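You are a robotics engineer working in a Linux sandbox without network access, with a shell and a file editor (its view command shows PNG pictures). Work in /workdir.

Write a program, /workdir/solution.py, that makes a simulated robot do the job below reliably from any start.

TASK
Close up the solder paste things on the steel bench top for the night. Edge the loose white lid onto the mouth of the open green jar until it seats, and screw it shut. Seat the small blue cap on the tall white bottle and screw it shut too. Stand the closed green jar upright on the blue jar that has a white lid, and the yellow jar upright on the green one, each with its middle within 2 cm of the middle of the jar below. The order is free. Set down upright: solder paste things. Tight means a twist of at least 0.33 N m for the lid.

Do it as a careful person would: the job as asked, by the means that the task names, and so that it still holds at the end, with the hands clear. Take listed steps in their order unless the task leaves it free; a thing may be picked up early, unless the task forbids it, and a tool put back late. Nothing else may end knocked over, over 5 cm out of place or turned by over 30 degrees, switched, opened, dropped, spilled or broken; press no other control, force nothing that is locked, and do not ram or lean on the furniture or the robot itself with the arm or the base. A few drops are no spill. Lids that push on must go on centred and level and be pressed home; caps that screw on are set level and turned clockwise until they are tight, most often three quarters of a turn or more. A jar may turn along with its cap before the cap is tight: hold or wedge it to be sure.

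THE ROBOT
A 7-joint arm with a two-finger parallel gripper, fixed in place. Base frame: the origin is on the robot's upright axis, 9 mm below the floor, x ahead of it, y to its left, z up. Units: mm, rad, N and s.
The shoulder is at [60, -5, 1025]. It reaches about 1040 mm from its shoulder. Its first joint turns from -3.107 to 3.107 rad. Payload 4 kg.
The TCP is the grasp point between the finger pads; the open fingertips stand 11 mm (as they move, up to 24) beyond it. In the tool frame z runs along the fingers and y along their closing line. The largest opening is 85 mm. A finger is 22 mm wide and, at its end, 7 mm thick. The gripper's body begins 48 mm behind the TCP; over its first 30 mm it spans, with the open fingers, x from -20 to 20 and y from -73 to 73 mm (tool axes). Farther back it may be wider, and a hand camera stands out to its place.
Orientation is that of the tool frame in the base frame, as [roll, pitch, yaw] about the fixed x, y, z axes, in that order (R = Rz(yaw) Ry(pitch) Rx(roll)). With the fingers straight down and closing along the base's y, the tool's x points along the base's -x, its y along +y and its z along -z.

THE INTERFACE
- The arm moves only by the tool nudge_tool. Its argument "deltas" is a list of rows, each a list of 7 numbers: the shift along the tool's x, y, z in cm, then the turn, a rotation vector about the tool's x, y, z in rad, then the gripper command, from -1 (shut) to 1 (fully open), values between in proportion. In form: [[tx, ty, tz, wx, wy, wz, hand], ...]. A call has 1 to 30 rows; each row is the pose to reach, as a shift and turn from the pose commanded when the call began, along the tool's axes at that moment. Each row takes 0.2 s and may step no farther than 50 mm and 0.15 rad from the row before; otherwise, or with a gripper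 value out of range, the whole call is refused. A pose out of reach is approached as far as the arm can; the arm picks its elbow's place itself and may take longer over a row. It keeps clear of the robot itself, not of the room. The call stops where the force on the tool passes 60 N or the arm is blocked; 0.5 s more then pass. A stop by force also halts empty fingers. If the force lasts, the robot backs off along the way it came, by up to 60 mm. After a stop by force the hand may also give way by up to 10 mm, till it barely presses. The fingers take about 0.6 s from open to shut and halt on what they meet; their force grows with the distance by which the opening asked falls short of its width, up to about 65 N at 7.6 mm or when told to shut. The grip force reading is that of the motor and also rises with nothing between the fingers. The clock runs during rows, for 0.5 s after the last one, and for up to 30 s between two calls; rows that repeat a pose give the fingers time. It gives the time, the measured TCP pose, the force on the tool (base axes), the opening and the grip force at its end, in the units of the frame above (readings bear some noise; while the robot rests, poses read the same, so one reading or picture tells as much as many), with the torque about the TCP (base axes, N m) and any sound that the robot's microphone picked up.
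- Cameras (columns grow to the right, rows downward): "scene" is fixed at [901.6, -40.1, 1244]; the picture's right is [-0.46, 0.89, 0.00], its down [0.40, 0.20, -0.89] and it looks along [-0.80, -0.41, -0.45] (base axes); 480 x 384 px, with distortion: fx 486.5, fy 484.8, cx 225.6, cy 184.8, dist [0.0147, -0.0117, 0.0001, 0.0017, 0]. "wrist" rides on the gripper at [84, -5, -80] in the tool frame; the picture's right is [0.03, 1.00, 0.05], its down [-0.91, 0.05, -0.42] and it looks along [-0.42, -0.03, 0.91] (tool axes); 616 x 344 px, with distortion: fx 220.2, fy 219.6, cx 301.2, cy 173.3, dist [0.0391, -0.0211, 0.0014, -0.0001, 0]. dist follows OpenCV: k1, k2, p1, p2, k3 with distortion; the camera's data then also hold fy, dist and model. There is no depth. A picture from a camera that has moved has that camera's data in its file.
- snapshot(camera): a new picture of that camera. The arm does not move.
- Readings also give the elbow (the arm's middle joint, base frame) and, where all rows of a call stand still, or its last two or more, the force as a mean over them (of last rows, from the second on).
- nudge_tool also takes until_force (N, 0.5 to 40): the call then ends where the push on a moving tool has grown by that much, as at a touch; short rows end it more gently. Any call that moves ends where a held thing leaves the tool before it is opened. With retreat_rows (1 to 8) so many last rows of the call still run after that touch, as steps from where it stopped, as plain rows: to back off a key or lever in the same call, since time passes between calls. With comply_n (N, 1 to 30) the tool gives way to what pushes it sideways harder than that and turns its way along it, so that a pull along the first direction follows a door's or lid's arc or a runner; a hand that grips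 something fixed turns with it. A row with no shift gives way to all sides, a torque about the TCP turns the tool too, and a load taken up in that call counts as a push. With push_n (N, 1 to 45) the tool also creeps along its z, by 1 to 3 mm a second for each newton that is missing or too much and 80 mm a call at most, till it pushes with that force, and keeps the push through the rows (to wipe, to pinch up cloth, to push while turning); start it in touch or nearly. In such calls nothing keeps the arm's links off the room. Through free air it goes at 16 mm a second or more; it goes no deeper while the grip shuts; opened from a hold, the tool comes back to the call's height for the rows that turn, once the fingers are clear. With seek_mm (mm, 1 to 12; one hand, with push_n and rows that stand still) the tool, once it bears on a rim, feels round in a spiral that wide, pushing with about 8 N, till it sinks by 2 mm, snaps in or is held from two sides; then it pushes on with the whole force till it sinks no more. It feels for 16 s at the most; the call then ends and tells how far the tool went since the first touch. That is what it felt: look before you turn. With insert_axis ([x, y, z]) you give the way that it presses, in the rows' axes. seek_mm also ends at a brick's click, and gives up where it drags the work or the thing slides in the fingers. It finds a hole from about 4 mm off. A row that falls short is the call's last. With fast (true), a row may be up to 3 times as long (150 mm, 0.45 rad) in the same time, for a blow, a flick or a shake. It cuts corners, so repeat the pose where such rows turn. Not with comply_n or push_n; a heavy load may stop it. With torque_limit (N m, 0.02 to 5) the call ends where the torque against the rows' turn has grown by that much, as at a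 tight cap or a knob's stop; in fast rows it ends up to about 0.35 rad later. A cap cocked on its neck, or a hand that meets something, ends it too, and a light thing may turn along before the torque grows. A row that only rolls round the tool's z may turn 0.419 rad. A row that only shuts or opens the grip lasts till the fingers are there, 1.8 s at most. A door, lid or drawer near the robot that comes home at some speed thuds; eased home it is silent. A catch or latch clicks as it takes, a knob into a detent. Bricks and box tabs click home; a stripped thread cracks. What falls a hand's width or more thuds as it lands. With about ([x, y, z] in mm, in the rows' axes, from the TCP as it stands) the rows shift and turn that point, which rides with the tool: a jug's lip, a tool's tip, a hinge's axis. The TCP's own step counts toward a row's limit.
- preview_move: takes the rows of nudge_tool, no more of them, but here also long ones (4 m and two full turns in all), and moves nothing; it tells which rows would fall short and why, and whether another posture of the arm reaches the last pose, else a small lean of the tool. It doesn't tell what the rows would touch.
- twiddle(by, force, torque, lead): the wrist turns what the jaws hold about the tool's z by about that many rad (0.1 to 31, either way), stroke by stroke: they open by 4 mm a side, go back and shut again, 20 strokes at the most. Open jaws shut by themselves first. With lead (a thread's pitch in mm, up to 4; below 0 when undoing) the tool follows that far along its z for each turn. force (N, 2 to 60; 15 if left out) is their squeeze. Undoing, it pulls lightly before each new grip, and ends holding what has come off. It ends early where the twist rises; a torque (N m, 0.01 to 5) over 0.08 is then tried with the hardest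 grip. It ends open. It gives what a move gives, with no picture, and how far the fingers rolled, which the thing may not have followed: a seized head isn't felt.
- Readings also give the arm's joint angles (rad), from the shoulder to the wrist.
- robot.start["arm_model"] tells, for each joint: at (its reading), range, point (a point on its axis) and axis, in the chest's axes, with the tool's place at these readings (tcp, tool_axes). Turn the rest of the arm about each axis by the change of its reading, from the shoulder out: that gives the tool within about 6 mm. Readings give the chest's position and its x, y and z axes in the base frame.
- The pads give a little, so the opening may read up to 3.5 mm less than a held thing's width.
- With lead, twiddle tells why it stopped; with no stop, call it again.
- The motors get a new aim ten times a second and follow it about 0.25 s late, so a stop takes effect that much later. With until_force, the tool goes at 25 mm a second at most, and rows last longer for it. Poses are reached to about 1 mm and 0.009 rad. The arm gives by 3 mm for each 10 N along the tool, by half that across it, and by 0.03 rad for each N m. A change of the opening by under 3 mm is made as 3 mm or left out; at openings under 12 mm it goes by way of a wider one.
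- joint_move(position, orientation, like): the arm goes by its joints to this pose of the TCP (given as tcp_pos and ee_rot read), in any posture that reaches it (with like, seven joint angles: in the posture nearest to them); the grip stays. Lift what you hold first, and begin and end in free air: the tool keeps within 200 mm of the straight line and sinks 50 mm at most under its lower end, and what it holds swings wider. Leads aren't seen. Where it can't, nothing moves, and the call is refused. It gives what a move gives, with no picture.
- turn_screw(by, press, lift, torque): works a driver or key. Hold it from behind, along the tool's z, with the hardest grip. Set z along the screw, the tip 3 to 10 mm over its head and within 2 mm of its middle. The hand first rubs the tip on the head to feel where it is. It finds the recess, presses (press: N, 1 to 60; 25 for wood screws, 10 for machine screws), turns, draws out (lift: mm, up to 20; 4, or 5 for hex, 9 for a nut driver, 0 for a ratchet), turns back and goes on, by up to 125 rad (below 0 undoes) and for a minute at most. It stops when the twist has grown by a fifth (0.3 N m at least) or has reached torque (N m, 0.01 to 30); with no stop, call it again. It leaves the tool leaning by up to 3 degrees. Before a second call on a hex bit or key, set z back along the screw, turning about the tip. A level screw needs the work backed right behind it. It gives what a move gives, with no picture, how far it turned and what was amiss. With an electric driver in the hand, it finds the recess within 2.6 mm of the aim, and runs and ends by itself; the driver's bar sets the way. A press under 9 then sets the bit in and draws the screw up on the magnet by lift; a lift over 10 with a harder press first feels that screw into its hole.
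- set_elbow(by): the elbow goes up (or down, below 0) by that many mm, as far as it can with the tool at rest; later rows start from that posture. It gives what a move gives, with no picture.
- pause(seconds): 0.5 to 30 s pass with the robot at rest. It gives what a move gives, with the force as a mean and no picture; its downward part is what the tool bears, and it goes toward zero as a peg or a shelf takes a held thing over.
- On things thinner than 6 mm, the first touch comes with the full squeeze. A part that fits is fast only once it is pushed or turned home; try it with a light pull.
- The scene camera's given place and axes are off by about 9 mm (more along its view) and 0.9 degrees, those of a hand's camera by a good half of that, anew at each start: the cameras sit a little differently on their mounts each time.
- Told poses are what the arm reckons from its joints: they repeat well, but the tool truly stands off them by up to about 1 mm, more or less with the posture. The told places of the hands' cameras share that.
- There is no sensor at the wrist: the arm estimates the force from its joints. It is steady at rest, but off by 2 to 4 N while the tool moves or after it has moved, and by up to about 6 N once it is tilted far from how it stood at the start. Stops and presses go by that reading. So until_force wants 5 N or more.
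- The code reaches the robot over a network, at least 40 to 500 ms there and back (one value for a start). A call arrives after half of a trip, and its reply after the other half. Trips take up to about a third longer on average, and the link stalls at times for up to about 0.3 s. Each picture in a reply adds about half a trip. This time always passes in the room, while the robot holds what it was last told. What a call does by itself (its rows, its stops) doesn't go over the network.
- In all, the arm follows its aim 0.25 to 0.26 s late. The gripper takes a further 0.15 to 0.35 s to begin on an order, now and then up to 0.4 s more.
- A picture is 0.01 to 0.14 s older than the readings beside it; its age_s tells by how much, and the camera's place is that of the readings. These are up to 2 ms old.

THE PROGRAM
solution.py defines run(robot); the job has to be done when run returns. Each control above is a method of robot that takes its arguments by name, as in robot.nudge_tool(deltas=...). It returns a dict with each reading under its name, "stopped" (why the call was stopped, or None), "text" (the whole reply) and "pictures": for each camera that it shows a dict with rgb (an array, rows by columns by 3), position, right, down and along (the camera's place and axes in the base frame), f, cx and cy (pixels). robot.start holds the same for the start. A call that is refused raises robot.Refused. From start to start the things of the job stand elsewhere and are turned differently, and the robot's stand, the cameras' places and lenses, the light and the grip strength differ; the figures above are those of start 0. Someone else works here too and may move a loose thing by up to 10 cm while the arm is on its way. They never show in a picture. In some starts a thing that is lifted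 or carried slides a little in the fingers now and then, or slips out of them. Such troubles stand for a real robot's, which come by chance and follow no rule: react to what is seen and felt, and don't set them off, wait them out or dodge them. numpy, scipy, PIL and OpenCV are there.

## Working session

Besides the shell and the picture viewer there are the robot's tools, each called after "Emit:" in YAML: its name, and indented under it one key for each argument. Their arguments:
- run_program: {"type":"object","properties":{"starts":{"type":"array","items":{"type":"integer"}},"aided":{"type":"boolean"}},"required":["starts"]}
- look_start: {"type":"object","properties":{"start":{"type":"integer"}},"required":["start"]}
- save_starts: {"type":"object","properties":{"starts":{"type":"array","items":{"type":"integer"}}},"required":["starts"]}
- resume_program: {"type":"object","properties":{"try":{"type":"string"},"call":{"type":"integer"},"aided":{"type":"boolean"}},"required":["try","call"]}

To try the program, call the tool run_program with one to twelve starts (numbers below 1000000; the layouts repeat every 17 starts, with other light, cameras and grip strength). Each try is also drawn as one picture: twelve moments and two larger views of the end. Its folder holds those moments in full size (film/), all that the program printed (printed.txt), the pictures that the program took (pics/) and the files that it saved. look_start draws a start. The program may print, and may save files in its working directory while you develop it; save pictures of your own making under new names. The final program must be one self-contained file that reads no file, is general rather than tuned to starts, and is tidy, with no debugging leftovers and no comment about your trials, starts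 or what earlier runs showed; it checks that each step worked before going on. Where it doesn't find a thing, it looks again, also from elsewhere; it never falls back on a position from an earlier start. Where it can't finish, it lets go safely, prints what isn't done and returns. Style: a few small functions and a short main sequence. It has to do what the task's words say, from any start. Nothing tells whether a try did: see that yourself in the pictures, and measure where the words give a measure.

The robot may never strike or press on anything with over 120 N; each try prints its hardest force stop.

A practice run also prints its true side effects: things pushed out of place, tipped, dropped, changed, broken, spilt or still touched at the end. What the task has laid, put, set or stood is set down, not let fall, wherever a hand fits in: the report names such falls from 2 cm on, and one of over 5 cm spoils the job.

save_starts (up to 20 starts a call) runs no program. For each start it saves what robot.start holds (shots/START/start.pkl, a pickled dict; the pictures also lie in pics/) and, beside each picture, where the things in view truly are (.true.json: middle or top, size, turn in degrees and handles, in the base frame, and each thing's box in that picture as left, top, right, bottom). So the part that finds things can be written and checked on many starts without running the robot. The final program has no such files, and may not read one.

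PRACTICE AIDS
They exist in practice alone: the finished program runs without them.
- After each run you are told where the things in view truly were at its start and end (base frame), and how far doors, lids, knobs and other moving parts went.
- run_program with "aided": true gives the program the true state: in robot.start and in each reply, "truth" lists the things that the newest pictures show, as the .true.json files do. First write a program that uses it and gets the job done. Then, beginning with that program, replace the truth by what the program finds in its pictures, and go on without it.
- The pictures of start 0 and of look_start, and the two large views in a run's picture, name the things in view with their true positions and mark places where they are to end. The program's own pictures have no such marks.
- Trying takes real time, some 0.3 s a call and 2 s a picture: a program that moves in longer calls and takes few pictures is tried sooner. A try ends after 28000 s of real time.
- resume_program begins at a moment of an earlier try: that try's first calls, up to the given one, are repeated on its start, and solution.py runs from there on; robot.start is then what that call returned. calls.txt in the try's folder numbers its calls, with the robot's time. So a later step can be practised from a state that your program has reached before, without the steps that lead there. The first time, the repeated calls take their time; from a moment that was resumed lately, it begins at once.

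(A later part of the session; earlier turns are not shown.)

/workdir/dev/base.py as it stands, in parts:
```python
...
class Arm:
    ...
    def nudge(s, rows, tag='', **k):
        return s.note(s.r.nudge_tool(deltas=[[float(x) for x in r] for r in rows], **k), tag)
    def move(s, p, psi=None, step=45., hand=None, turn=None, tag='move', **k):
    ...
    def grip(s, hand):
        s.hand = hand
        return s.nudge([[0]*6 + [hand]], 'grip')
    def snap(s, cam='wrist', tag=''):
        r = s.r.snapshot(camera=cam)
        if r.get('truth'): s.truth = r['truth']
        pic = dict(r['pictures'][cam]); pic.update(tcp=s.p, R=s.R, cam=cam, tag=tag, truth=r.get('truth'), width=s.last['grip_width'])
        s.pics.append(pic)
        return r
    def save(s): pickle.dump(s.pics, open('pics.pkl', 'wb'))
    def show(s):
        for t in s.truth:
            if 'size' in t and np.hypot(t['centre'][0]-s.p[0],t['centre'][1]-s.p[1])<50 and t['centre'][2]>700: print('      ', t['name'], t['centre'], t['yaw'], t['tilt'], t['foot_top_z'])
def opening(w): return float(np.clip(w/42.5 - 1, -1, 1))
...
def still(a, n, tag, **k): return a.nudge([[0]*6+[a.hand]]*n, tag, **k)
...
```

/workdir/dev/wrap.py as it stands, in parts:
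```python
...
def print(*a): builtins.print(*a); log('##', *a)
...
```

Emit:
run_program:
  starts: [17,48,30,22,38,12]
  aided: true

```text
start 17: the program ran to its end; ended at 94 s after 73 calls; force stops 0; side effects: none; picture: runs/020_start17/film.png
truly, at the start (base frame, mm): solder paste jar middle [340.0, -525.0, 792.0], turned -172.0 degrees; alcohol bottle middle [17.0, -586.0, 853.0], turned 75.0 degrees; solder paste jar middle [429.0, -358.0, 792.0], turned 160.0 degrees; solder paste jar middle [542.0, -359.0, 792.0], turned -2.0 degrees; lid middle [174.0, -348.0, 768.0], turned 26.0 degrees; viscometer spindle middle [114.0, -748.0, 989.0], turned to 0.0 degrees (shut 0.0, open 360.0); lid middle [215.0, -458.0, 765.0], turned -28.0 degrees; viscometer head middle [116.0, -794.0, 1079.0], slid to 0.0 (shut 0.0, open 52.0)
truly, at the end (base frame, mm): solder paste jar middle [431.0, -358.0, 862.0], turned 84.0 degrees; alcohol bottle middle [17.0, -586.0, 853.0], turned 75.0 degrees; solder paste jar middle [427.0, -355.0, 792.0], turned 148.0 degrees; solder paste jar middle [540.0, -359.0, 792.0], turned -2.0 degrees; lid middle [540.0, -359.0, 822.0], turned 5.0 degrees; lid middle [427.0, -355.0, 822.0], turned 148.0 degrees; paste mixer power switch middle [587.0, -570.0, 801.0], turned to 0.0 degrees (shut 0.0, open 90.0); paste mixer time dial middle [494.0, -578.0, 801.0], turned to 0.0 degrees (shut 0.0, open 180.0); paste mixer start button middle [401.0, -593.0, 807.0], slid to -0.0 (shut 0.0, open 4.0); lid middle [215.0, -458.0, 765.0], turned -28.0 degrees; paste mixer lid middle [506.0, -714.0, 954.0], turned to -0.0 degrees (shut 0.0, open 85.0); lid middle [174.0, -348.0, 768.0], turned 26.0 degrees
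truly, parts that move: viscometer spindle turns from 0 (shut) to 360 (open) degrees: 0 at the start, 0 to 0 on the way, 0 at the end; viscometer head slides from 0 (shut) to 52 (open) mm: 0 at the start, 0 to 0 on the way, 0 at the end; viscometer power switch turns from 0 (shut) to 90 (open) degrees: 0 at the start, 0 to 0 on the way, 0 at the end; paste mixer start button slides from 0 (shut) to 4 (open) mm: -0 at the start, -0 to -0 on the way, -0 at the end; paste mixer lid turns from 0 (shut) to 85 (open) degrees: -0 at the start, -0 to -0 on the way, -0 at the end; paste mixer time dial turns from 0 (shut) to 180 (open) degrees: 0 at the start, 0 to 0 on the way, 0 at the end; paste mixer power switch turns from 0 (shut) to 90 (open) degrees: 0 at the start, 0 to 0 on the way, 0 at the end; spatulas drawer slides from 0 (shut) to 340 (open) mm: 0 at the start, 0 to 0 on the way, 0 at the end
0.945 green 0.154@29 green on blue 0.248@27 yellow 0.150@25 tips 0.154@35

start 48: the program ran to its end; ended at 98 s after 72 calls; force stops 0; side effects: bench paste was dropped, not set down; picture: runs/020_start48/film.png
truly, at the start (base frame, mm): solder paste jar middle [585.0, -272.0, 885.0], turned -3.0 degrees; alcohol bottle middle [268.0, -355.0, 955.0], turned 32.0 degrees; solder paste jar middle [565.0, -99.0, 885.0], turned -143.0 degrees; solder paste jar middle [666.0, -1.0, 885.0], turned 28.0 degrees; lid middle [337.0, -256.0, 859.0], turned 2.0 degrees; lid middle [482.0, -329.0, 855.0], turned 103.0 degrees; viscometer spindle middle [596.0, -562.0, 1111.0], turned to 0.0 degrees (shut 0.0, open 360.0); lid middle [565.0, -99.0, 920.0], turned -143.0 degrees; viscometer power switch middle [523.0, -493.0, 896.0], turned to 0.0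 degrees (shut 0.0, open 90.0); viscometer head middle [632.0, -600.0, 1213.0], slid to 0.0 (shut 0.0, open 60.0)
truly, at the end (base frame, mm): solder paste jar middle [578.0, -236.0, 885.0], turned 40.0 degrees; alcohol bottle middle [268.0, -355.0, 955.0], turned 32.0 degrees; solder paste jar middle [568.0, -79.0, 885.0], turned -142.0 degrees; solder paste jar middle [664.0, -2.0, 885.0], turned 20.0 degrees; lid middle [664.0, -2.0, 920.0], turned 25.0 degrees; lid middle [568.0, -79.0, 920.0], turned -142.0 degrees; paste mixer time dial middle [794.0, -130.0, 896.0], turned to 0.0 degrees (shut 0.0, open 180.0); paste mixer power switch middle [868.0, -53.0, 896.0], turned to 0.0 degrees (shut 0.0, open 90.0); paste mixer start button middle [726.0, -213.0, 902.0], slid to -0.0 (shut 0.0, open 4.0); paste mixer lid middle [906.0, -237.0, 1071.0], turned to -0.0 degrees (shut 0.0, open 85.0); lid middle [482.0, -329.0, 855.0], turned 103.0 degrees; lid middle [337.0, -256.0, 859.0], turned 2.0 degrees
truly, parts that move: viscometer spindle turns from 0 (shut) to 360 (open) degrees: 0 at the start, 0 to 0 on the way, 0 at the end; viscometer power switch turns from 0 (shut) to 90 (open) degrees: 0 at the start, 0 to 0 on the way, 0 at the end; viscometer head slides from 0 (shut) to 60 (open) mm: 0 at the start, 0 to 0 on the way, 0 at the end; paste mixer start button slides from 0 (shut) to 4 (open) mm: -0 at the start, -0 to -0 on the way, -0 at the end; paste mixer lid turns from 0 (shut) to 85 (open) degrees: -0 at the start, -0 to -0 on the way, -0 at the end; paste mixer time dial turns from 0 (shut) to 180 (open) degrees: 0 at the start, 0 to 0 on the way, 0 at the end; spatulas drawer slides from 0 (shut) to 388 (open) mm: 0 at the start, 0 to 0 on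 the way, 0 at the end; paste mixer power switch turns from 0 (shut) to 90 (open) degrees: 0 at the start, 0 to 0 on the way, 0 at the end
1.08 green 0.185@33 green on blue 0.074@12 yellow 0.109@23 tips 0.067@31

start 30: the program ran to its end; ended at 123 s after 72 calls; force stops 0; side effects: none; picture: runs/020_start30/film.png
truly, at the start (base frame, mm): solder paste jar middle [293.0, -652.0, 892.0], turned -13.0 degrees; alcohol bottle middle [25.0, -599.0, 961.0], turned 17.0 degrees; solder paste jar middle [381.0, -378.0, 892.0], turned 176.0 degrees; solder paste jar middle [522.0, -385.0, 892.0], turned -11.0 degrees; lid middle [118.0, -372.0, 865.0], turned -15.0 degrees
truly, at the end (base frame, mm): solder paste jar middle [381.0, -376.0, 972.0], turned 87.0 degrees; alcohol bottle middle [25.0, -599.0, 961.0], turned 17.0 degrees; solder paste jar middle [381.0, -378.0, 892.0], turned 176.0 degrees; solder paste jar middle [521.0, -383.0, 892.0], turned -20.0 degrees; lid middle [521.0, -383.0, 926.0], turned -12.0 degrees; lid middle [381.0, -378.0, 926.0], turned -176.0 degrees; paste mixer time dial middle [511.0, -559.0, 902.0], turned to -0.0 degrees (shut 0.0, open 180.0); paste mixer power switch middle [618.0, -548.0, 902.0], turned to 0.0 degrees (shut 0.0, open 90.0); paste mixer start button middle [406.0, -577.0, 909.0], slid to -0.0 (shut 0.0, open 4.0); paste mixer lid middle [527.0, -713.0, 1077.0], turned to 0.1 degrees (shut 0.0, open 85.0); lid middle [157.0, -522.0, 861.0], turned 35.0 degrees; lid middle [118.0, -372.0, 865.0], turned -15.0 degrees
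truly, parts that move: viscometer spindle turns from 0 (shut) to 360 (open) degrees: 0 at the start, 0 to 0 on the way, 0 at the end; viscometer head slides from 0 (shut) to 60 (open) mm: 0 at the start, 0 to 0 on the way, 0 at the end; viscometer power switch turns from 0 (shut) to 90 (open) degrees: 0 at the start, 0 to 0 on the way, 0 at the end; paste mixer start button slides from 0 (shut) to 4 (open) mm: -0 at the start, -0 to -0 on the way, -0 at the end; paste mixer lid turns from 0 (shut) to 85 (open) degrees: -0 at the start, -0 to 0.1 on the way, 0.1 at the end; paste mixer time dial turns from 0 (shut) to 180 (open) degrees: -0 at the start, -0 to -0 on the way, -0 at the end; paste mixer power switch turns from 0 (shut) to 90 (open) degrees: 0 at the start, 0 to 0 on the way, 0 at the end; spatulas drawer slides from 0 (shut) to 388 (open) mm: 0 at the start, 0 to 0 on the way, 0 at the end
1.08 green 0.158@27 green on blue 0.117@31 yellow 0.130@26 tips 0.093@35

start 22: the program ran to its end; ended at 115 s after 72 calls; force stops 0; side effects: none; picture: runs/020_start22/film.png
truly, at the start (base frame, mm): solder paste jar middle [601.0, -199.0, 839.0], turned -69.0 degrees; alcohol bottle middle [379.0, -417.0, 904.0], turned 47.0 degrees; solder paste jar middle [546.0, -97.0, 839.0], turned -156.0 degrees; solder paste jar middle [620.0, 7.0, 839.0], turned 55.0 degrees; lid middle [546.0, -97.0, 871.0], turned -156.0 degrees; lid middle [620.0, 7.0, 871.0], turned 55.0 degrees; lid middle [323.0, -275.0, 814.0], turned 33.0 degrees
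truly, at the end (base frame, mm): solder paste jar middle [545.0, -97.0, 915.0], turned -56.0 degrees; alcohol bottle middle [379.0, -417.0, 904.0], turned 47.0 degrees; solder paste jar middle [546.0, -98.0, 839.0], turned -164.0 degrees; solder paste jar middle [617.0, 9.0, 839.0], turned 37.0 degrees; lid middle [617.0, 9.0, 872.0], turned 44.0 degrees; lid middle [546.0, -98.0, 872.0], turned -156.0 degrees; paste mixer start button middle [730.0, -152.0, 855.0], slid to -0.0 (shut 0.0, open 4.0); paste mixer power switch middle [856.0, 4.0, 849.0], turned to 0.0 degrees (shut 0.0, open 90.0); paste mixer lid middle [900.0, -167.0, 1013.0], turned to -0.0 degrees (shut 0.0, open 85.0); spatulas drawer middle [506.0, -222.0, 637.0], slid to 0.0 (shut 0.0, open 363.0); lid middle [473.0, -338.0, 811.0], turned 50.0 degrees; paste spatula middle [479.0, -192.0, 616.0], turned -125.0 degrees
truly, parts that move: paste mixer start button slides from 0 (shut) to 4 (open) mm: -0 at the start, -0 to -0 on the way, -0 at the end; viscometer spindle turns from 0 (shut) to 360 (open) degrees: 0 at the start, 0 to 0 on the way, 0 at the end; paste mixer lid turns from 0 (shut) to 85 (open) degrees: -0 at the start, -0 to -0 on the way, -0 at the end; viscometer head slides from 0 (shut) to 56 (open) mm: 0 at the start, 0 to 0 on the way, 0 at the end; paste mixer time dial turns from 0 (shut) to 180 (open) degrees: 0 at the start, 0 to 0 on the way, 0 at the end; viscometer power switch turns from 0 (shut) to 90 (open) degrees: 0 at the start, 0 to 0 on the way, 0 at the end; paste mixer power switch turns from 0 (shut) to 90 (open) degrees: 0 at the start, 0 to 0 on the way, 0 at the end; spatulas drawer slides from 0 (shut) to 363 (open) mm: 0 at the start, 0 to 0 on the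 way, 0 at the end
1.05 green 0.206@29 green on blue 0.162@27 yellow 0.067@25 tips 0.146@34

start 38: the program ran to its end; ended at 99 s after 72 calls; force stops 1, the hardest at 65 N; side effects: none; picture: runs/020_start38/film.png
truly, at the start (base frame, mm): solder paste jar middle [344.0, -590.0, 767.0], turned -136.0 degrees; alcohol bottle middle [144.0, -668.0, 828.0], turned 40.0 degrees; solder paste jar middle [390.0, -484.0, 767.0], turned 150.0 degrees; solder paste jar middle [504.0, -516.0, 767.0], turned -9.0 degrees; viscometer spindle middle [-23.0, -741.0, 963.0], turned to 0.0 degrees (shut 0.0, open 360.0); viscometer head middle [-29.0, -786.0, 1051.0], slid to 0.0 (shut 0.0, open 52.0); lid middle [150.0, -414.0, 744.0], turned -53.0 degrees
truly, at the end (base frame, mm): solder paste jar middle [344.0, -590.0, 767.0], turned -136.0 degrees; alcohol bottle middle [144.0, -668.0, 828.0], turned 40.0 degrees; solder paste jar middle [392.0, -486.0, 767.0], turned 143.0 degrees; solder paste jar middle [501.0, -523.0, 767.0], turned -6.0 degrees; lid middle [501.0, -523.0, 797.0], turned -5.0 degrees; lid middle [392.0, -486.0, 797.0], turned 151.0 degrees; paste mixer power switch middle [470.0, -655.0, 777.0], turned to 0.0 degrees (shut 0.0, open 90.0); paste mixer time dial middle [378.0, -646.0, 777.0], turned to 0.0 degrees (shut 0.0, open 180.0); paste mixer start button middle [285.0, -643.0, 782.0], slid to -0.0 (shut 0.0, open 4.0); paste mixer lid middle [365.0, -780.0, 928.0], turned to -0.0 degrees (shut 0.0, open 85.0); lid middle [184.0, -554.0, 741.0], turned -62.0 degrees; lid middle [150.0, -414.0, 744.0], turned -53.0 degrees
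truly, parts that move: viscometer spindle turns from 0 (shut) to 360 (open) degrees: 0 at the start, 0 to 0 on the way, 0 at the end; viscometer head slides from 0 (shut) to 52 (open) mm: 0 at the start, 0 to 0 on the way, 0 at the end; viscometer power switch turns from 0 (shut) to 90 (open) degrees: 0 at the start, 0 to 0 on the way, 0 at the end; paste mixer lid turns from 0 (shut) to 85 (open) degrees: -0 at the start, -0 to -0 on the way, -0 at the end; paste mixer time dial turns from 0 (shut) to 180 (open) degrees: 0 at the start, 0 to 0 on the way, 0 at the end; paste mixer power switch turns from 0 (shut) to 90 (open) degrees: 0 at the start, 0 to 0 on the way, 0 at the end; spatulas drawer slides from 0 (shut) to 337 (open) mm: 0 at the start, 0 to 0 on the way, 0 at the end; paste mixer start button slides from 0 (shut) to 4 (open) mm: -0 at the start, -0 to -0 on the way, -0 at the end
0.935 green 0.140@24 green on blue 0.079@25 yellow 0.169@32 tips 0.167@33

start 12: the program ran to its end; ended at 100 s after 72 calls; force stops 0; side effects: none; picture: runs/020_start12/film.png
truly, at the start (base frame, mm): solder paste jar middle [488.0, -274.0, 868.0], turned -116.0 degrees; alcohol bottle middle [318.0, -435.0, 936.0], turned 154.0 degrees; solder paste jar middle [572.0, -145.0, 868.0], turned -146.0 degrees; solder paste jar middle [676.0, -57.0, 868.0], turned 22.0 degrees; lid middle [325.0, -301.0, 841.0], turned -6.0 degrees; lid middle [467.0, -376.0, 838.0], turned -12.0 degrees; viscometer power switch middle [462.0, -537.0, 878.0], turned to 0.0 degrees (shut 0.0, open 90.0); viscometer spindle middle [525.0, -612.0, 1088.0], turned to 0.0 degrees (shut 0.0, open 360.0)
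truly, at the end (base frame, mm): solder paste jar middle [569.0, -144.0, 947.0], turned -96.0 degrees; alcohol bottle middle [318.0, -435.0, 936.0], turned 154.0 degrees; solder paste jar middle [572.0, -145.0, 868.0], turned -146.0 degrees; solder paste jar middle [675.0, -59.0, 868.0], turned 13.0 degrees; lid middle [675.0, -59.0, 901.0], turned 21.0 degrees; lid middle [572.0, -145.0, 901.0], turned -146.0 degrees; paste mixer time dial middle [764.0, -214.0, 878.0], turned to -0.0 degrees (shut 0.0, open 180.0); paste mixer start button middle [689.0, -287.0, 884.0], slid to -0.0 (shut 0.0, open 4.0); paste mixer lid middle [862.0, -330.0, 1049.0], turned to -0.0 degrees (shut 0.0, open 85.0); lid middle [467.0, -376.0, 838.0], turned -12.0 degrees; lid middle [325.0, -301.0, 841.0], turned -6.0 degrees
truly, parts that move: viscometer power switch turns from 0 (shut) to 90 (open) degrees: 0 at the start, 0 to 0 on the way, 0 at the end; viscometer spindle turns from 0 (shut) to 360 (open) degrees: 0 at the start, 0 to 0 on the way, 0 at the end; paste mixer start button slides from 0 (shut) to 4 (open) mm: -0 at the start, -0 to -0 on the way, -0 at the end; viscometer head slides from 0 (shut) to 59 (open) mm: 0 at the start, 0 to 0 on the way, 0 at the end; paste mixer lid turns from 0 (shut) to 85 (open) degrees: -0 at the start, -0 to -0 on the way, -0 at the end; paste mixer time dial turns from 0 (shut) to 180 (open) degrees: -0 at the start, -0 to -0 on the way, -0 at the end; spatulas drawer slides from 0 (shut) to 380 (open) mm: 0 at the start, 0 to 0 on the way, 0 at the end; paste mixer power switch turns from 0 (shut) to 90 (open) degrees: 0 at the start, 0 to 0 on the way, 0 at the end
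1.055 green 0.140@34 green on blue 0.293@29 yellow 0.115@33 tips 0.199@32
```

```bash
cd /workdir; grep -E '^(roll|press|grip)' runs/020_start12/log.txt | head -42 | cut -c1-150; head -c 600 runs/019_start22/log.txt; grep -m3 search runs/019_start22/log.txt; ls runs/020_start22 runs/019_start22
```

```text
grip t12.5 [488.0, -274.2, 915.0] [3.14, 0.004, -0.578] F [1.3, 0.9, 0.8] T [-0.01, 0.05, -0.05] w 52.1 g 75.0 q7 -0.251 None []
press t14.9 [488.7, -274.5, 914.7] [3.141, -0.007, -0.574] F [1.1, 1.5, 35.5] T [-0.42, 0.42, -0.18] w 52.1 g 74.8 q7 -0.244 None []
roll t15.8 [488.8, -274.5, 914.7] [3.14, -0.007, -0.705] F [-1.4, -0.4, 35.5] T [0.12, -0.44, 0.1] w 52.1 g 75.6 q7 -0.358 None []
roll t16.7 [488.5, -274.4, 914.6] [-3.142, -0.009, -0.581] F [1.8, 2.2, 33.4] T [-0.43, 0.38, -0.33] w 52.1 g 74.9 q7 -0.248 None []
roll t17.6 [488.3, -274.5, 914.6] [3.14, -0.007, -0.7] F [-2.0, 2.3, 34.5] T [-0.2, -0.51, 0.21] w 52.1 g 75.0 q7 -0.349 None []
roll t18.6 [488.5, -274.7, 914.5] [3.139, -0.005, -0.574] F [-2.4, 0.3, 36.0] T [0.21, -0.25, 0.16] w 52.1 g 75.0 q7 -0.237 None []
roll t19.6 [488.4, -274.6, 914.5] [3.141, -0.005, -0.702] F [0.4, 4.4, 35.4] T [-0.79, -0.03, 0.19] w 52.1 g 75.0 q7 -0.346 None []
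roll t20.5 [488.4, -274.8, 914.4] [-3.142, -0.005, -0.579] F [2.4, 0.5, 35.3] T [0.29, 0.5, -0.3] w 52.1 g 75.0 q7 -0.237 None []
roll t21.4 [488.3, -274.8, 914.4] [3.14, -0.007, -0.704] F [1.1, 0.7, 35.6] T [0.66, -0.09, 0.21] w 52.1 g 74.4 q7 -0.356 None []
roll t22.4 [488.8, -274.9, 914.3] [-3.142, -0.009, -0.576] F [2.3, 1.9, 35.2] T [-0.38, 0.46, 0.02] w 52.1 g 74.7 q7 -0.243 None []
roll t23.4 [488.7, -274.6, 914.2] [3.14, -0.009, -0.707] F [-0.2, -1.0, 30.5] T [0.12, -0.41, -0.08] w 52.1 g 74.8 q7 -0.356 None []
roll t24.4 [488.2, -274.7, 914.2] [3.14, -0.007, -0.58] F [1.1, 1.9, 31.1] T [-0.45, -0.13, -0.32] w 52.1 g 74.6 q7 -0.243 None []
press t26.7 [487.5, -274.1, 914.5] [3.133, 0.002, -0.56] F [-1.3, 0.1, 7.5] T [-0.1, -0.51, -0.08] w 52.1 g 74.2 q7 -0.23 None []
press t37.5 [571.4, -144.9, 993.0] [3.14, -0.004, -0.279] F [0.7, -0.3, 30.5] T [0.02, 0.08, 0.03] w 52.1 g 74.3 q7 -0.218 None []
roll t38.5 [570.7, -145.3, 993.1] [3.14, -0.003, -0.408] F [-0.1, 0.1, 29.8] T [-0.13, 0.56, 0.35] w 52.1 g 74.2 q7 -0.332 None []
roll t39.4 [571.2, -144.4, 993.1] [3.14, -0.005, -0.291] F [1.9, -0.6, 28.3] T [0.08, 0.38, -0.35] w 52.1 g 74.5 q7 -0.227 None []
roll t40.5 [570.4, -145.2, 993.2] [3.14, -0.006, -0.407] F [0.4, -0.3, 29.1] T [-0.13, 0.26, 0.3] w 52.1 g 74.7 q7 -0.328 None []
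roll t41.7 [571.2, -144.0, 993.1] [3.14, -0.007, -0.286] F [-0.3, -0.8, 29.4] T [0.14, 0.26, -0.31] w 51.5 g 74.7 q7 -0.22 None []
roll t42.6 [570.6, -145.0, 993.0] [3.14, -0.007, -0.408] F [3.0, -1.6, 29.7] T [0.16, 0.67, 0.26] w 51.5 g 74.4 q7 -0.326 None []
roll t43.6 [571.0, -143.8, 993.0] [-3.141, -0.007, -0.288] F [2.3, -0.3, 28.7] T [0.13, 0.48, -0.27] w 51.5 g 74.6 q7 -0.218 None []
roll t44.6 [570.7, -144.2, 993.0] [-3.141, -0.007, -0.409] F [0.9, 1.5, 29.0] T [-0.32, 0.3, 0.27] w 51.5 g 74.1 q7 -0.325 None []
roll t45.6 [571.1, -143.9, 993.0] [3.142, -0.009, -0.291] F [-1.6, 2.3, 30.0] T [-0.23, 0.16, -0.31] w 51.5 g 74.4 q7 -0.23 None []
roll t46.5 [571.1, -144.3, 993.0] [3.14, -0.007, -0.401] F [-2.9, -0.3, 28.6] T [-0.01, -0.19, 0.31] w 51.5 g 74.8 q7 -0.326 None []
roll t47.5 [571.3, -144.0, 993.0] [3.14, -0.007, -0.285] F [-0.7, 0.4, 30.8] T [0.16, -0.02, -0.2] w 51.5 g 74.3 q7 -0.22 None []
press t49.8 [569.6, -143.3, 993.2] [3.134, -0.005, -0.251] F [0.2, 0.9, 4.4] T [0.05, -0.07, -0.01] w 51.5 g 74.1 q7 -0.194 None []
grip t52.0 [569.5, -143.3, 993.6] [3.134, -0.005, -0.251] F [1.5, 1.2, -0.9] T [-0.19, 0.23, -0.01] w 85.2 g 0.0 q7 -0.192 None []
grip t63.2 [676.1, -57.3, 879.8] [3.136, -0.007, -0.087] F [-0.3, 0.5, 1.5] T [-0.44, -0.07, -0.04] w 68.8 g 75.1 q7 -0.01 None []
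press t65.5 [678.4, -56.9, 879.7] [3.14, -0.003, -0.085] F [-1.9, 3.6, 33.2] T [-0.82, -0.06, -0.05] w 68.8 g 75.7 q7 -0.005 None []
roll t66.4 [680.2, -57.7, 879.7] [3.136, -0.002, -0.216] F [4.7, -1.7, 31.2] T [-0.7, 0.11, 0.03] w 68.8 g 76.1 q7 -0.122 None []
roll t67.4 [678.5, -57.6, 879.6] [3.14, -0.004, -0.091] F [-0.4, 4.0, 34.5] T [-0.93, -0.13, -0.21] w 68.8 g 75.4 q7 -0.01 None []
roll t68.3 [679.7, -58.1, 879.5] [-3.14, -0.004, -0.218] F [4.5, 1.8, 31.9] T [-0.51, 0.19, 0.16] w 68.8 g 75.3 q7 -0.12 None []
roll t69.3 [678.7, -57.8, 879.6] [-3.141, -0.002, -0.091] F [2.0, 3.4, 35.4] T [-0.56, 0.13, -0.13] w 68.8 g 76.4 q7 -0.009 None []
roll t70.2 [679.5, -58.0, 879.5] [-3.14, -0.005, -0.222] F [4.3, 3.1, 33.7] T [-0.58, 0.07, 0.12] w 68.8 g 74.9 q7 -0.122 None []
roll t71.2 [678.2, -57.7, 879.4] [-3.142, -0.002, -0.089] F [-0.3, 2.9, 35.1] T [-0.74, -0.07, -0.11] w 68.8 g 75.3 q7 -0.007 None []
roll t72.1 [679.5, -58.0, 879.6] [-3.142, -0.002, -0.22] F [3.6, 1.7, 31.5] T [-0.59, 0.0, 0.17] w 68.8 g 75.4 q7 -0.12 None []
roll t73.1 [678.4, -57.9, 879.4] [-3.14, 0.0, -0.091] F [1.7, 5.0, 32.3] T [-0.88, 0.07, -0.02] w 68.8 g 76.0 q7 -0.007 None []
roll t74.1 [679.5, -58.6, 879.4] [-3.142, -0.004, -0.222] F [4.9, 1.1, 30.0] T [-0.4, 0.25, 0.17] w 68.8 g 75.9 q7 -0.12 None []
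roll t75.0 [678.4, -57.9, 879.2] [3.14, 0.0, -0.091] F [0.9, 0.3, 33.3] T [-1.14, 0.01, -0.03] w 68.8 g 76.1 q7 -0.005 None []
press t77.4 [676.5, -57.3, 879.2] [3.14, 0.009, -0.096] F [-1.4, 2.1, 8.3] T [-0.41, -0.31, -0.02] w 68.8 g 75.5 q7 -0.012 None []
grip t79.1 [676.3, -57.1, 879.2] [3.14, 0.009, -0.096] F [-1.0, 1.2, 1.7] T [-0.18, -0.06, -0.05] w 85.2 g 0.1 q7 -0.012 None []
grip t82.0 [674.2, -59.0, 934.0] [-3.135, 0.01, -0.096] F [-0.4, 0.5, 0.6] T [0.0, -0.04, -0.01] w 40.9 g 0.1 q7 -0.003 None []
press t87.5 [676.9, -54.0, 926.8] [3.128, 0.009, -0.094] F [3.7, 2.0, 26.3] T [-0.19, -0.09, -0.09] w 51.1 g 0.0 q7 -0.019 None []
t11 take_stock>sweep>swing 0 -89.8 -375.5 1135.0 | 1.57 -0.454 -0.002 F -0.3 -1.6 0.3 Tz -0.05 w 85.1 g 0.1 q7 1.55 ez 1443 
   search yellow jar 0.74 [ 435.   -470.    736.56] 
   search yellow jar 0.87 [ 437.5  -457.5   746.46] err [  1.5  -21.5  -21.85]
   search yellow jar 0.95 [ 435.   -450.    756.36] err [ -1.   -14.   -11.02]
   search yellow jar 0.96 [ 435.   -440.    766.26] err [-1.   -4.   -0.18]
   search yellow jar 0.94 [ 437.5  -432.5   776.16] err [ 1.5   3.5  10.66]
   search yellow jar 0.88 [ 437.5  -422.5   786.06] err [ 1.5 13.5 21.5]
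   search yellow jar 0.76 [ 435.   -412   search yellow jar 0.74 [ 435.   -470.    736.56] 
   search yellow jar 0.87 [ 437.5  -457.5   746.46] err [  1.5  -21.5  -21.85]
   search yellow jar 0.95 [ 435.   -450.    756.36] err [ -1.   -14.   -11.02]
runs/019_start22:
calls.txt
film
film.png
log.txt
pics
pics.pkl
printed.txt
solution.py

runs/020_start22:
calls.txt
film
film.png
log.txt
pics
printed.txt
solution.py
```

View /workdir/runs/020_start22/film.png

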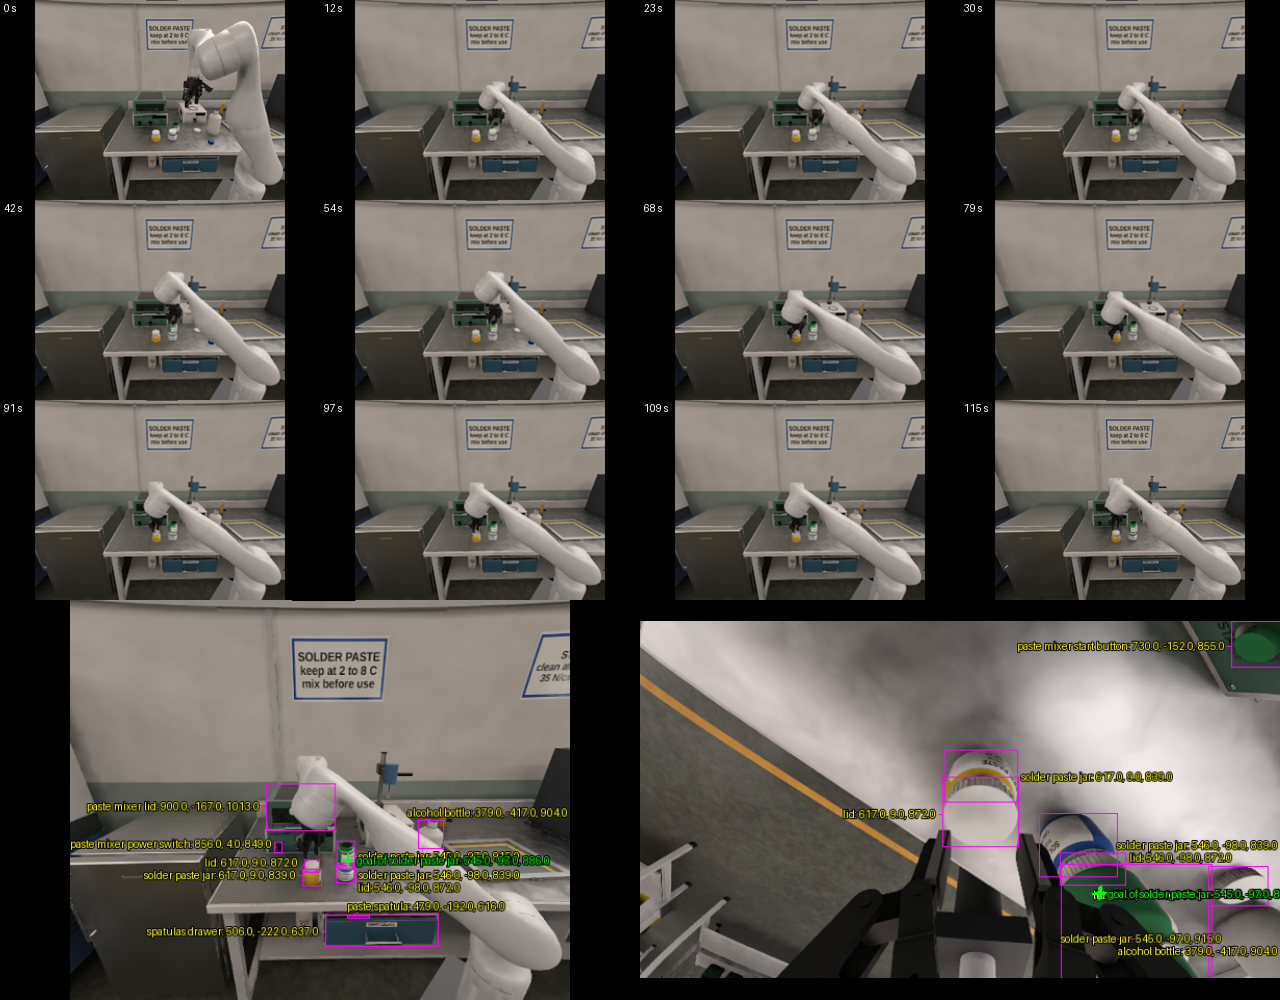

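```bash
cd /workdir; cat > dev/t_wig.py <<'E'
import re,glob,sys,numpy as np
np.set_printoptions(precision=2,suppress=True,linewidth=200)
for d in sorted(glob.glob('runs/%s_*'%sys.argv[1])):
    R=[]
    for l in open(d+'/log.txt'):
        if l.startswith('roll'):
            v=[float(x) for x in re.findall(r'-?\d+\.\d+',l)]
            R.append([v[3],v[9],v[12],v[13],v[14]])
    R=np.array(R).reshape(-1,10,5)
    for n,r in zip(('green','g/b','yellow','tips'),R):
        p,m=r[::2,2],r[1::2,2]
        print(d[9:],n,'F %.0f'%r[:,1].mean(),p,m,'k %.4f'%((np.sort(p)[-2:].mean()-np.sort(m)[:2].mean())/2/(r[:,1].mean()+5)),'w',r[[0,-1],3],'g %.0f'%r[0,4])
E
python3 dev/t_wig.py 020
```

```text
start12 green F 34 [ 0.1   0.21  0.19  0.21 -0.08] [-0.33  0.16 -0.3   0.02 -0.32] k 0.0068 w [52.1 52.1] g 76
start12 g/b F 29 [0.35 0.3  0.26 0.27 0.31] [-0.35 -0.31 -0.27 -0.31 -0.2 ] k 0.0096 w [52.1 51.5] g 74
start12 yellow F 33 [0.03 0.16 0.12 0.17 0.17] [-0.21 -0.13 -0.11 -0.02 -0.03] k 0.0045 w [68.8 68.8] g 76
start12 tips F 32 [0.2  0.1  0.11 0.16 0.26] [-0.22 -0.26 -0.26 -0.23 -0.19] k 0.0065 w [40.3 40.3] g 8
start17 green F 29 [0.13 0.26 0.06 0.03 0.06] [-0.11 -0.25 -0.37 -0.17 -0.1 ] k 0.0074 w [46.4 46.7] g 48
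start17 g/b F 27 [0.2  0.07 0.15 0.   0.25] [-0.36 -0.49 -0.33 -0.21 -0.42] k 0.0105 w [46.7 46.7] g 48
start17 yellow F 25 [-0.03  0.12  0.07 -0.02 -0.13] [-0.4  -0.31 -0.31 -0.29 -0.18] k 0.0075 w [61.3 60.5] g 49
start17 tips F 35 [0.36 0.28 0.19 0.02 0.15] [-0.11 -0.19 -0.14  0.01 -0.11] k 0.0061 w [32.7 32.7] g 8
start22 green F 29 [ 0.37  0.49  0.25 -0.02  0.27] [ 0.01 -0.12 -0.21 -0.23 -0.15] k 0.0097 w [48.3 48.3] g 61
start22 g/b F 27 [0.16 0.29 0.28 0.29 0.09] [-0.12 -0.14 -0.14 -0.01 -0.1 ] k 0.0066 w [48.3 48.3] g 62
start22 yellow F 25 [0.11 0.13 0.19 0.03 0.1 ] [-0.34  0.18 -0.04 -0.06  0.15] k 0.0060 w [65.4 63.5] g 66
start22 tips F 34 [ 0.06 -0.12  0.09  0.   -0.04] [-0.22 -0.25 -0.3  -0.34 -0.36] k 0.0055 w [39.9 39.5] g 9
start30 green F 27 [0.25 0.26 0.25 0.48 0.38] [ 0.14 -0.02 -0.03 -0.05  0.  ] k 0.0073 w [51.8 51.8] g 43
start30 g/b F 31 [0.33 0.55 0.02 0.24 0.35] [-0.02  0.14  0.13  0.09 -0.02] k 0.0066 w [51.5 51.5] g 40
start30 yellow F 26 [0.36 0.39 0.2  0.37 0.17] [-0.03  0.07  0.12  0.16 -0.13] k 0.0074 w [70.1 70.1] g 45
start30 tips F 35 [0.05 0.2  0.33 0.25 0.22] [-0.04  0.12  0.09  0.01 -0.06] k 0.0042 w [40.3 40.3] g 8
start38 green F 24 [0.2  0.21 0.22 0.08 0.05] [-0.09 -0.16 -0.16 -0.08 -0.15] k 0.0064 w [0. 0.] g 72
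start38 g/b F 25 [0.26 0.19 0.24 0.28 0.22] [0.01 0.01 0.16 0.05 0.17] k 0.0043 w [0. 0.] g 79
start38 yellow F 32 [0.37 0.32 0.31 0.23 0.25] [-0.08 -0.02 -0.02 -0.17  0.08] k 0.0063 w [59.8 59. ] g 88
start38 tips F 33 [0.26 0.28 0.35 0.24 0.34] [-0.16  0.02  0.02  0.   -0.08] k 0.0061 w [32.8 32.8] g 8
start48 green F 33 [0.34 0.37 0.12 0.11 0.26] [-0.02 -0.22  0.01 -0.22 -0.2 ] k 0.0076 w [52.1 52.5] g 39
start48 g/b F 12 [0.14 0.17 0.11 0.06 0.15] [-0.06 -0.01 -0.06 -0.03  0.05] k 0.0063 w [0. 0.] g 30
start48 yellow F 23 [0.27 0.33 0.13 0.17 0.09] [ 0.16 -0.02 -0.21 -0.02 -0.01] k 0.0075 w [70. 70.] g 40
start48 tips F 31 [ 0.17  0.08 -0.01  0.05  0.12] [-0.12 -0.1  -0.16  0.13 -0.01] k 0.0039 w [43.  49.3] g 9
```

```bash
cd /workdir; grep -nE '^t(4[0-9][0-9]) .*(clamp>grip|turn_back>grip)' runs/019_start48/log.txt | cut -c1-130; awk 'NR<4' runs/019_start48/calls.txt; grep -E ' 4(2[0-9]|3[0-9])\.' runs/019_start48/calls.txt | cut -c1-100; python3 - <<'E'
import pickle,numpy as np
d=pickle.load(open('/workdir/runs/019_start38/pics.pkl','rb'))
for p in d['pics']:
    if 'seat' in p['tag']: r=p['reading']; print(p['tag'],r['tcp_pos'],r['joint angles'],r['elbow'])
print([j['range'] for j in pickle.load(open('/workdir/shots/38/start.pkl','rb'))['arm_model']['joints']])
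E
```

```text
189:t401 close>screw>turn_back>grip 1 586.8 -272.1 936.7 | -2.75 0.004 -0.007 F -0.5 0.4 0.6 Tz 0.09 w 73.5 g 0.0 q7 -2.50 ez 1317
192:t406 close>screw>stroke>clamp>grip 1 587.2 -272.2 937.5 | -1.25 -0.002 -0.002 F -2.0 -1.0 0.4 Tz 0.03 w 59.1 g 40.0 q7 -1.15 e
197:t415 close>screw>turn_back>grip 1 586.9 -272.0 936.4 | -2.75 -0.004 -0.003 F -1.1 0.4 0.3 Tz -0.03 w 73.1 g 0.0 q7 -2.49 ez 13
200:t426 close>screw>tighten>clamp>grip 1 586.9 -272.5 938.5 | -1.26 -0.004 0.004 F -1.3 0.7 -0.1 Tz -0.01 w 59.5 g 40.0 q7 -1.14 
213:t440 close>screw>turn_back>grip 1 585.7 -271.9 937.6 | -1.79 -0.003 0.004 F -0.1 -0.9 -0.3 Tz 0.03 w 73.5 g 0.0 q7 -1.61 ez 13
217:t451 close>screw>tighten>clamp>grip 1 585.1 -271.5 937.5 | -1.25 0.004 0.000 F -0.3 -0.4 1.9 Tz 0.05 w 59.8 g 39.6 q7 -1.13 ez
230:t465 close>screw>turn_back>grip 1 582.8 -270.1 925.9 | -1.78 -0.009 -0.007 F -0.2 0.4 0.5 Tz 0.17 w 73.5 g 0.1 q7 -1.60 ez 132
233:t475 close>screw>tighten>clamp>grip 1 583.2 -269.8 937.7 | -1.25 0.004 -0.000 F -1.3 -0.4 -0.1 Tz 0.05 w 59.5 g 40.1 q7 -1.12 
246:t489 close>screw>turn_back>grip 1 581.5 -268.7 924.9 | -1.78 -0.004 0.000 F -0.7 -0.6 0.8 Tz -0.08 w 72.8 g 0.0 q7 -1.59 ez 13
249:t498 close>screw>tighten>clamp>grip 1 581.7 -268.3 938.4 | -1.25 -0.002 -0.002 F -0.6 -0.7 0.0 Tz 0.09 w 59.1 g 40.3 q7 -1.12 
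1 12.0 s joint_move
2 12.8 s nudge_tool
3 13.9 s pause
223 421.1 s pause
224 422.2 s pause
225 423.3 s pause
226 424.4 s pause
227 426.2 s nudge_tool
228 428.4 s nudge_tool
229 429.3 s nudge_tool
230 430.1 s nudge_tool
231 430.9 s nudge_tool
232 431.8 s nudge_tool
233 432.6 s nudge_tool
234 433.4 s nudge_tool
235 434.3 s nudge_tool
236 435.2 s nudge_tool
237 436.1 s nudge_tool
238 438.3 s nudge_tool
close>seat>locate>look_down_on>look [166.7, -588.4, 973.9] [-1.168, 0.778, 0.525, 0.988, -0.36, 1.456, -0.223] [171.0, -275.9, 1322.1]
close>seat>proud>look [143.4, -667.4, 932.5] [-1.456, 1.026, -0.028, 0.55, 0.023, 1.571, 2.248] [96.1, -358.0, 1243.1]
close>seat>locate>look_down_on>look [236.3, -488.9, 855.0] [-0.867, 0.742, 0.614, 1.536, -0.476, 1.016, -2.197] [241.1, -222.8, 1333.0]
close>seat>proud>look [172.9, -434.7, 813.5] [-1.127, 0.639, 0.286, 1.824, -0.262, 0.717, -1.004] [163.0, -231.1, 1361.0]Traceback (most recent call last):
  File "<stdin>", line 5, in <module>
KeyError: 'joints'
```

```bash
cd /workdir; cat > dev/e12.py <<'E'

def run(robot):
    a = Arm(robot); a.hand = opening(73); p, psi = a.p, a.psi
    def hard(push, tag):
        still(a, 8, 'press', push_n=40)
        for turn in (0, 0, .14, .14, .14, .14, .05, .05, .05, .05):
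            sink = np.clip((push - a.last['force'][2]) / 3, -2, 3)
            a.nudge([[0, 0, sink/10, 0, 0, turn, a.hand]], tag)
        a.snap(); a.show(); a.snap('scene')
        still(a, 8, 'press', push_n=5)
    a.grip(1); a.move(p - [0, 0, 70], psi, until_force=8, tag='palm down'); a.snap(); a.show()
    hard(55, 'palm')
    a.move(a.p + [0, 0, 70]); 
    for w in (34, 24):
        a.snap(); t = a.truth[0]; c = np.array([*t['centre'][:2], p[2] + 30])
        a.grip(opening(w)); a.move(c, psi); a.move(c, psi); a.move(c - [0, 0, 30], psi, until_force=8, tag='tips down')
        hard(55, 'tips%d' % w)
        a.move(a.p + [0, 0, 30])
    a.save()
E
cat dev/base.py dev/e12.py > solution.py
```

```text
(no output)
```

Emit:
resume_program:
  try: "019_start48"
  call: 226
  aided: true

```text
start 48: the program ran to its end; ended at 485 s after 58 calls; force stops 0; side effects: bench paste/cap is still touched; picture: runs/021_start48/film.png
truly, at the start (base frame, mm): solder paste jar middle [585.0, -272.0, 885.0], turned -3.0 degrees; alcohol bottle middle [268.0, -355.0, 955.0], turned 32.0 degrees; solder paste jar middle [565.0, -99.0, 885.0], turned -143.0 degrees; solder paste jar middle [666.0, -1.0, 885.0], turned 28.0 degrees; lid middle [337.0, -256.0, 859.0], turned 2.0 degrees; lid middle [482.0, -329.0, 855.0], turned 103.0 degrees; viscometer spindle middle [596.0, -562.0, 1111.0], turned to 0.0 degrees (shut 0.0, open 360.0); lid middle [565.0, -99.0, 920.0], turned -143.0 degrees; viscometer power switch middle [523.0, -493.0, 896.0], turned to 0.0 degrees (shut 0.0, open 90.0); viscometer head middle [632.0, -600.0, 1213.0], slid to 0.0 (shut 0.0, open 60.0)
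truly, at the end (base frame, mm): solder paste jar middle [597.0, -286.0, 912.0], turned -33.0 degrees; alcohol bottle middle [269.0, -354.0, 955.0], turned -10.0 degrees; solder paste jar middle [565.0, -99.0, 885.0], turned -143.0 degrees; solder paste jar middle [666.0, -1.0, 885.0], turned 28.0 degrees; lid middle [598.0, -286.0, 946.0], turned -100.0 degrees; paste mixer start button middle [726.0, -213.0, 902.0], slid to -0.0 (shut 0.0, open 4.0); lid middle [565.0, -99.0, 920.0], turned -143.0 degrees; viscometer power switch middle [523.0, -493.0, 896.0], turned to 0.0 degrees (shut 0.0, open 90.0); paste mixer time dial middle [794.0, -130.0, 896.0], turned to 0.0 degrees (shut 0.0, open 180.0); lid middle [666.0, -1.0, 920.0], turned 28.0 degrees; spatulas drawer middle [482.0, -276.0, 668.0], slid to 0.0 (shut 0.0, open 388.0); paste mixer lid middle [906.0, -237.0, 1071.0], turned to -0.0 degrees (shut 0.0, open 85.0); lid middle [269.0, -354.0, 1055.0], turned 178.0 degrees; paste mixer power switch middle [868.0, -53.0, 896.0], turned to 0.0 degrees (shut 0.0, open 90.0); viscometer head middle [632.0, -600.0, 1213.0], slid to 0.0 (shut 0.0, open 60.0)
truly, parts that move: viscometer spindle turns from 0 (shut) to 360 (open) degrees: 0 at the start, 0 to 0 on the way, 0 at the end; viscometer power switch turns from 0 (shut) to 90 (open) degrees: 0 at the start, 0 to 0 on the way, 0 at the end; viscometer head slides from 0 (shut) to 60 (open) mm: 0 at the start, 0 to 0 on the way, 0 at the end; paste mixer start button slides from 0 (shut) to 4 (open) mm: -0 at the start, -0 to -0 on the way, -0 at the end; paste mixer time dial turns from 0 (shut) to 180 (open) degrees: 0 at the start, 0 to 0 on the way, 0 at the end; paste mixer lid turns from 0 (shut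) to 85 (open) degrees: -0 at the start, -0 to -0 on the way, -0 at the end; spatulas drawer slides from 0 (shut) to 388 (open) mm: 0 at the start, 0 to 0 on the way, 0 at the end; paste mixer power switch turns from 0 (shut) to 90 (open) degrees: 0 at the start, 0 to 0 on the way, 0 at the end
```

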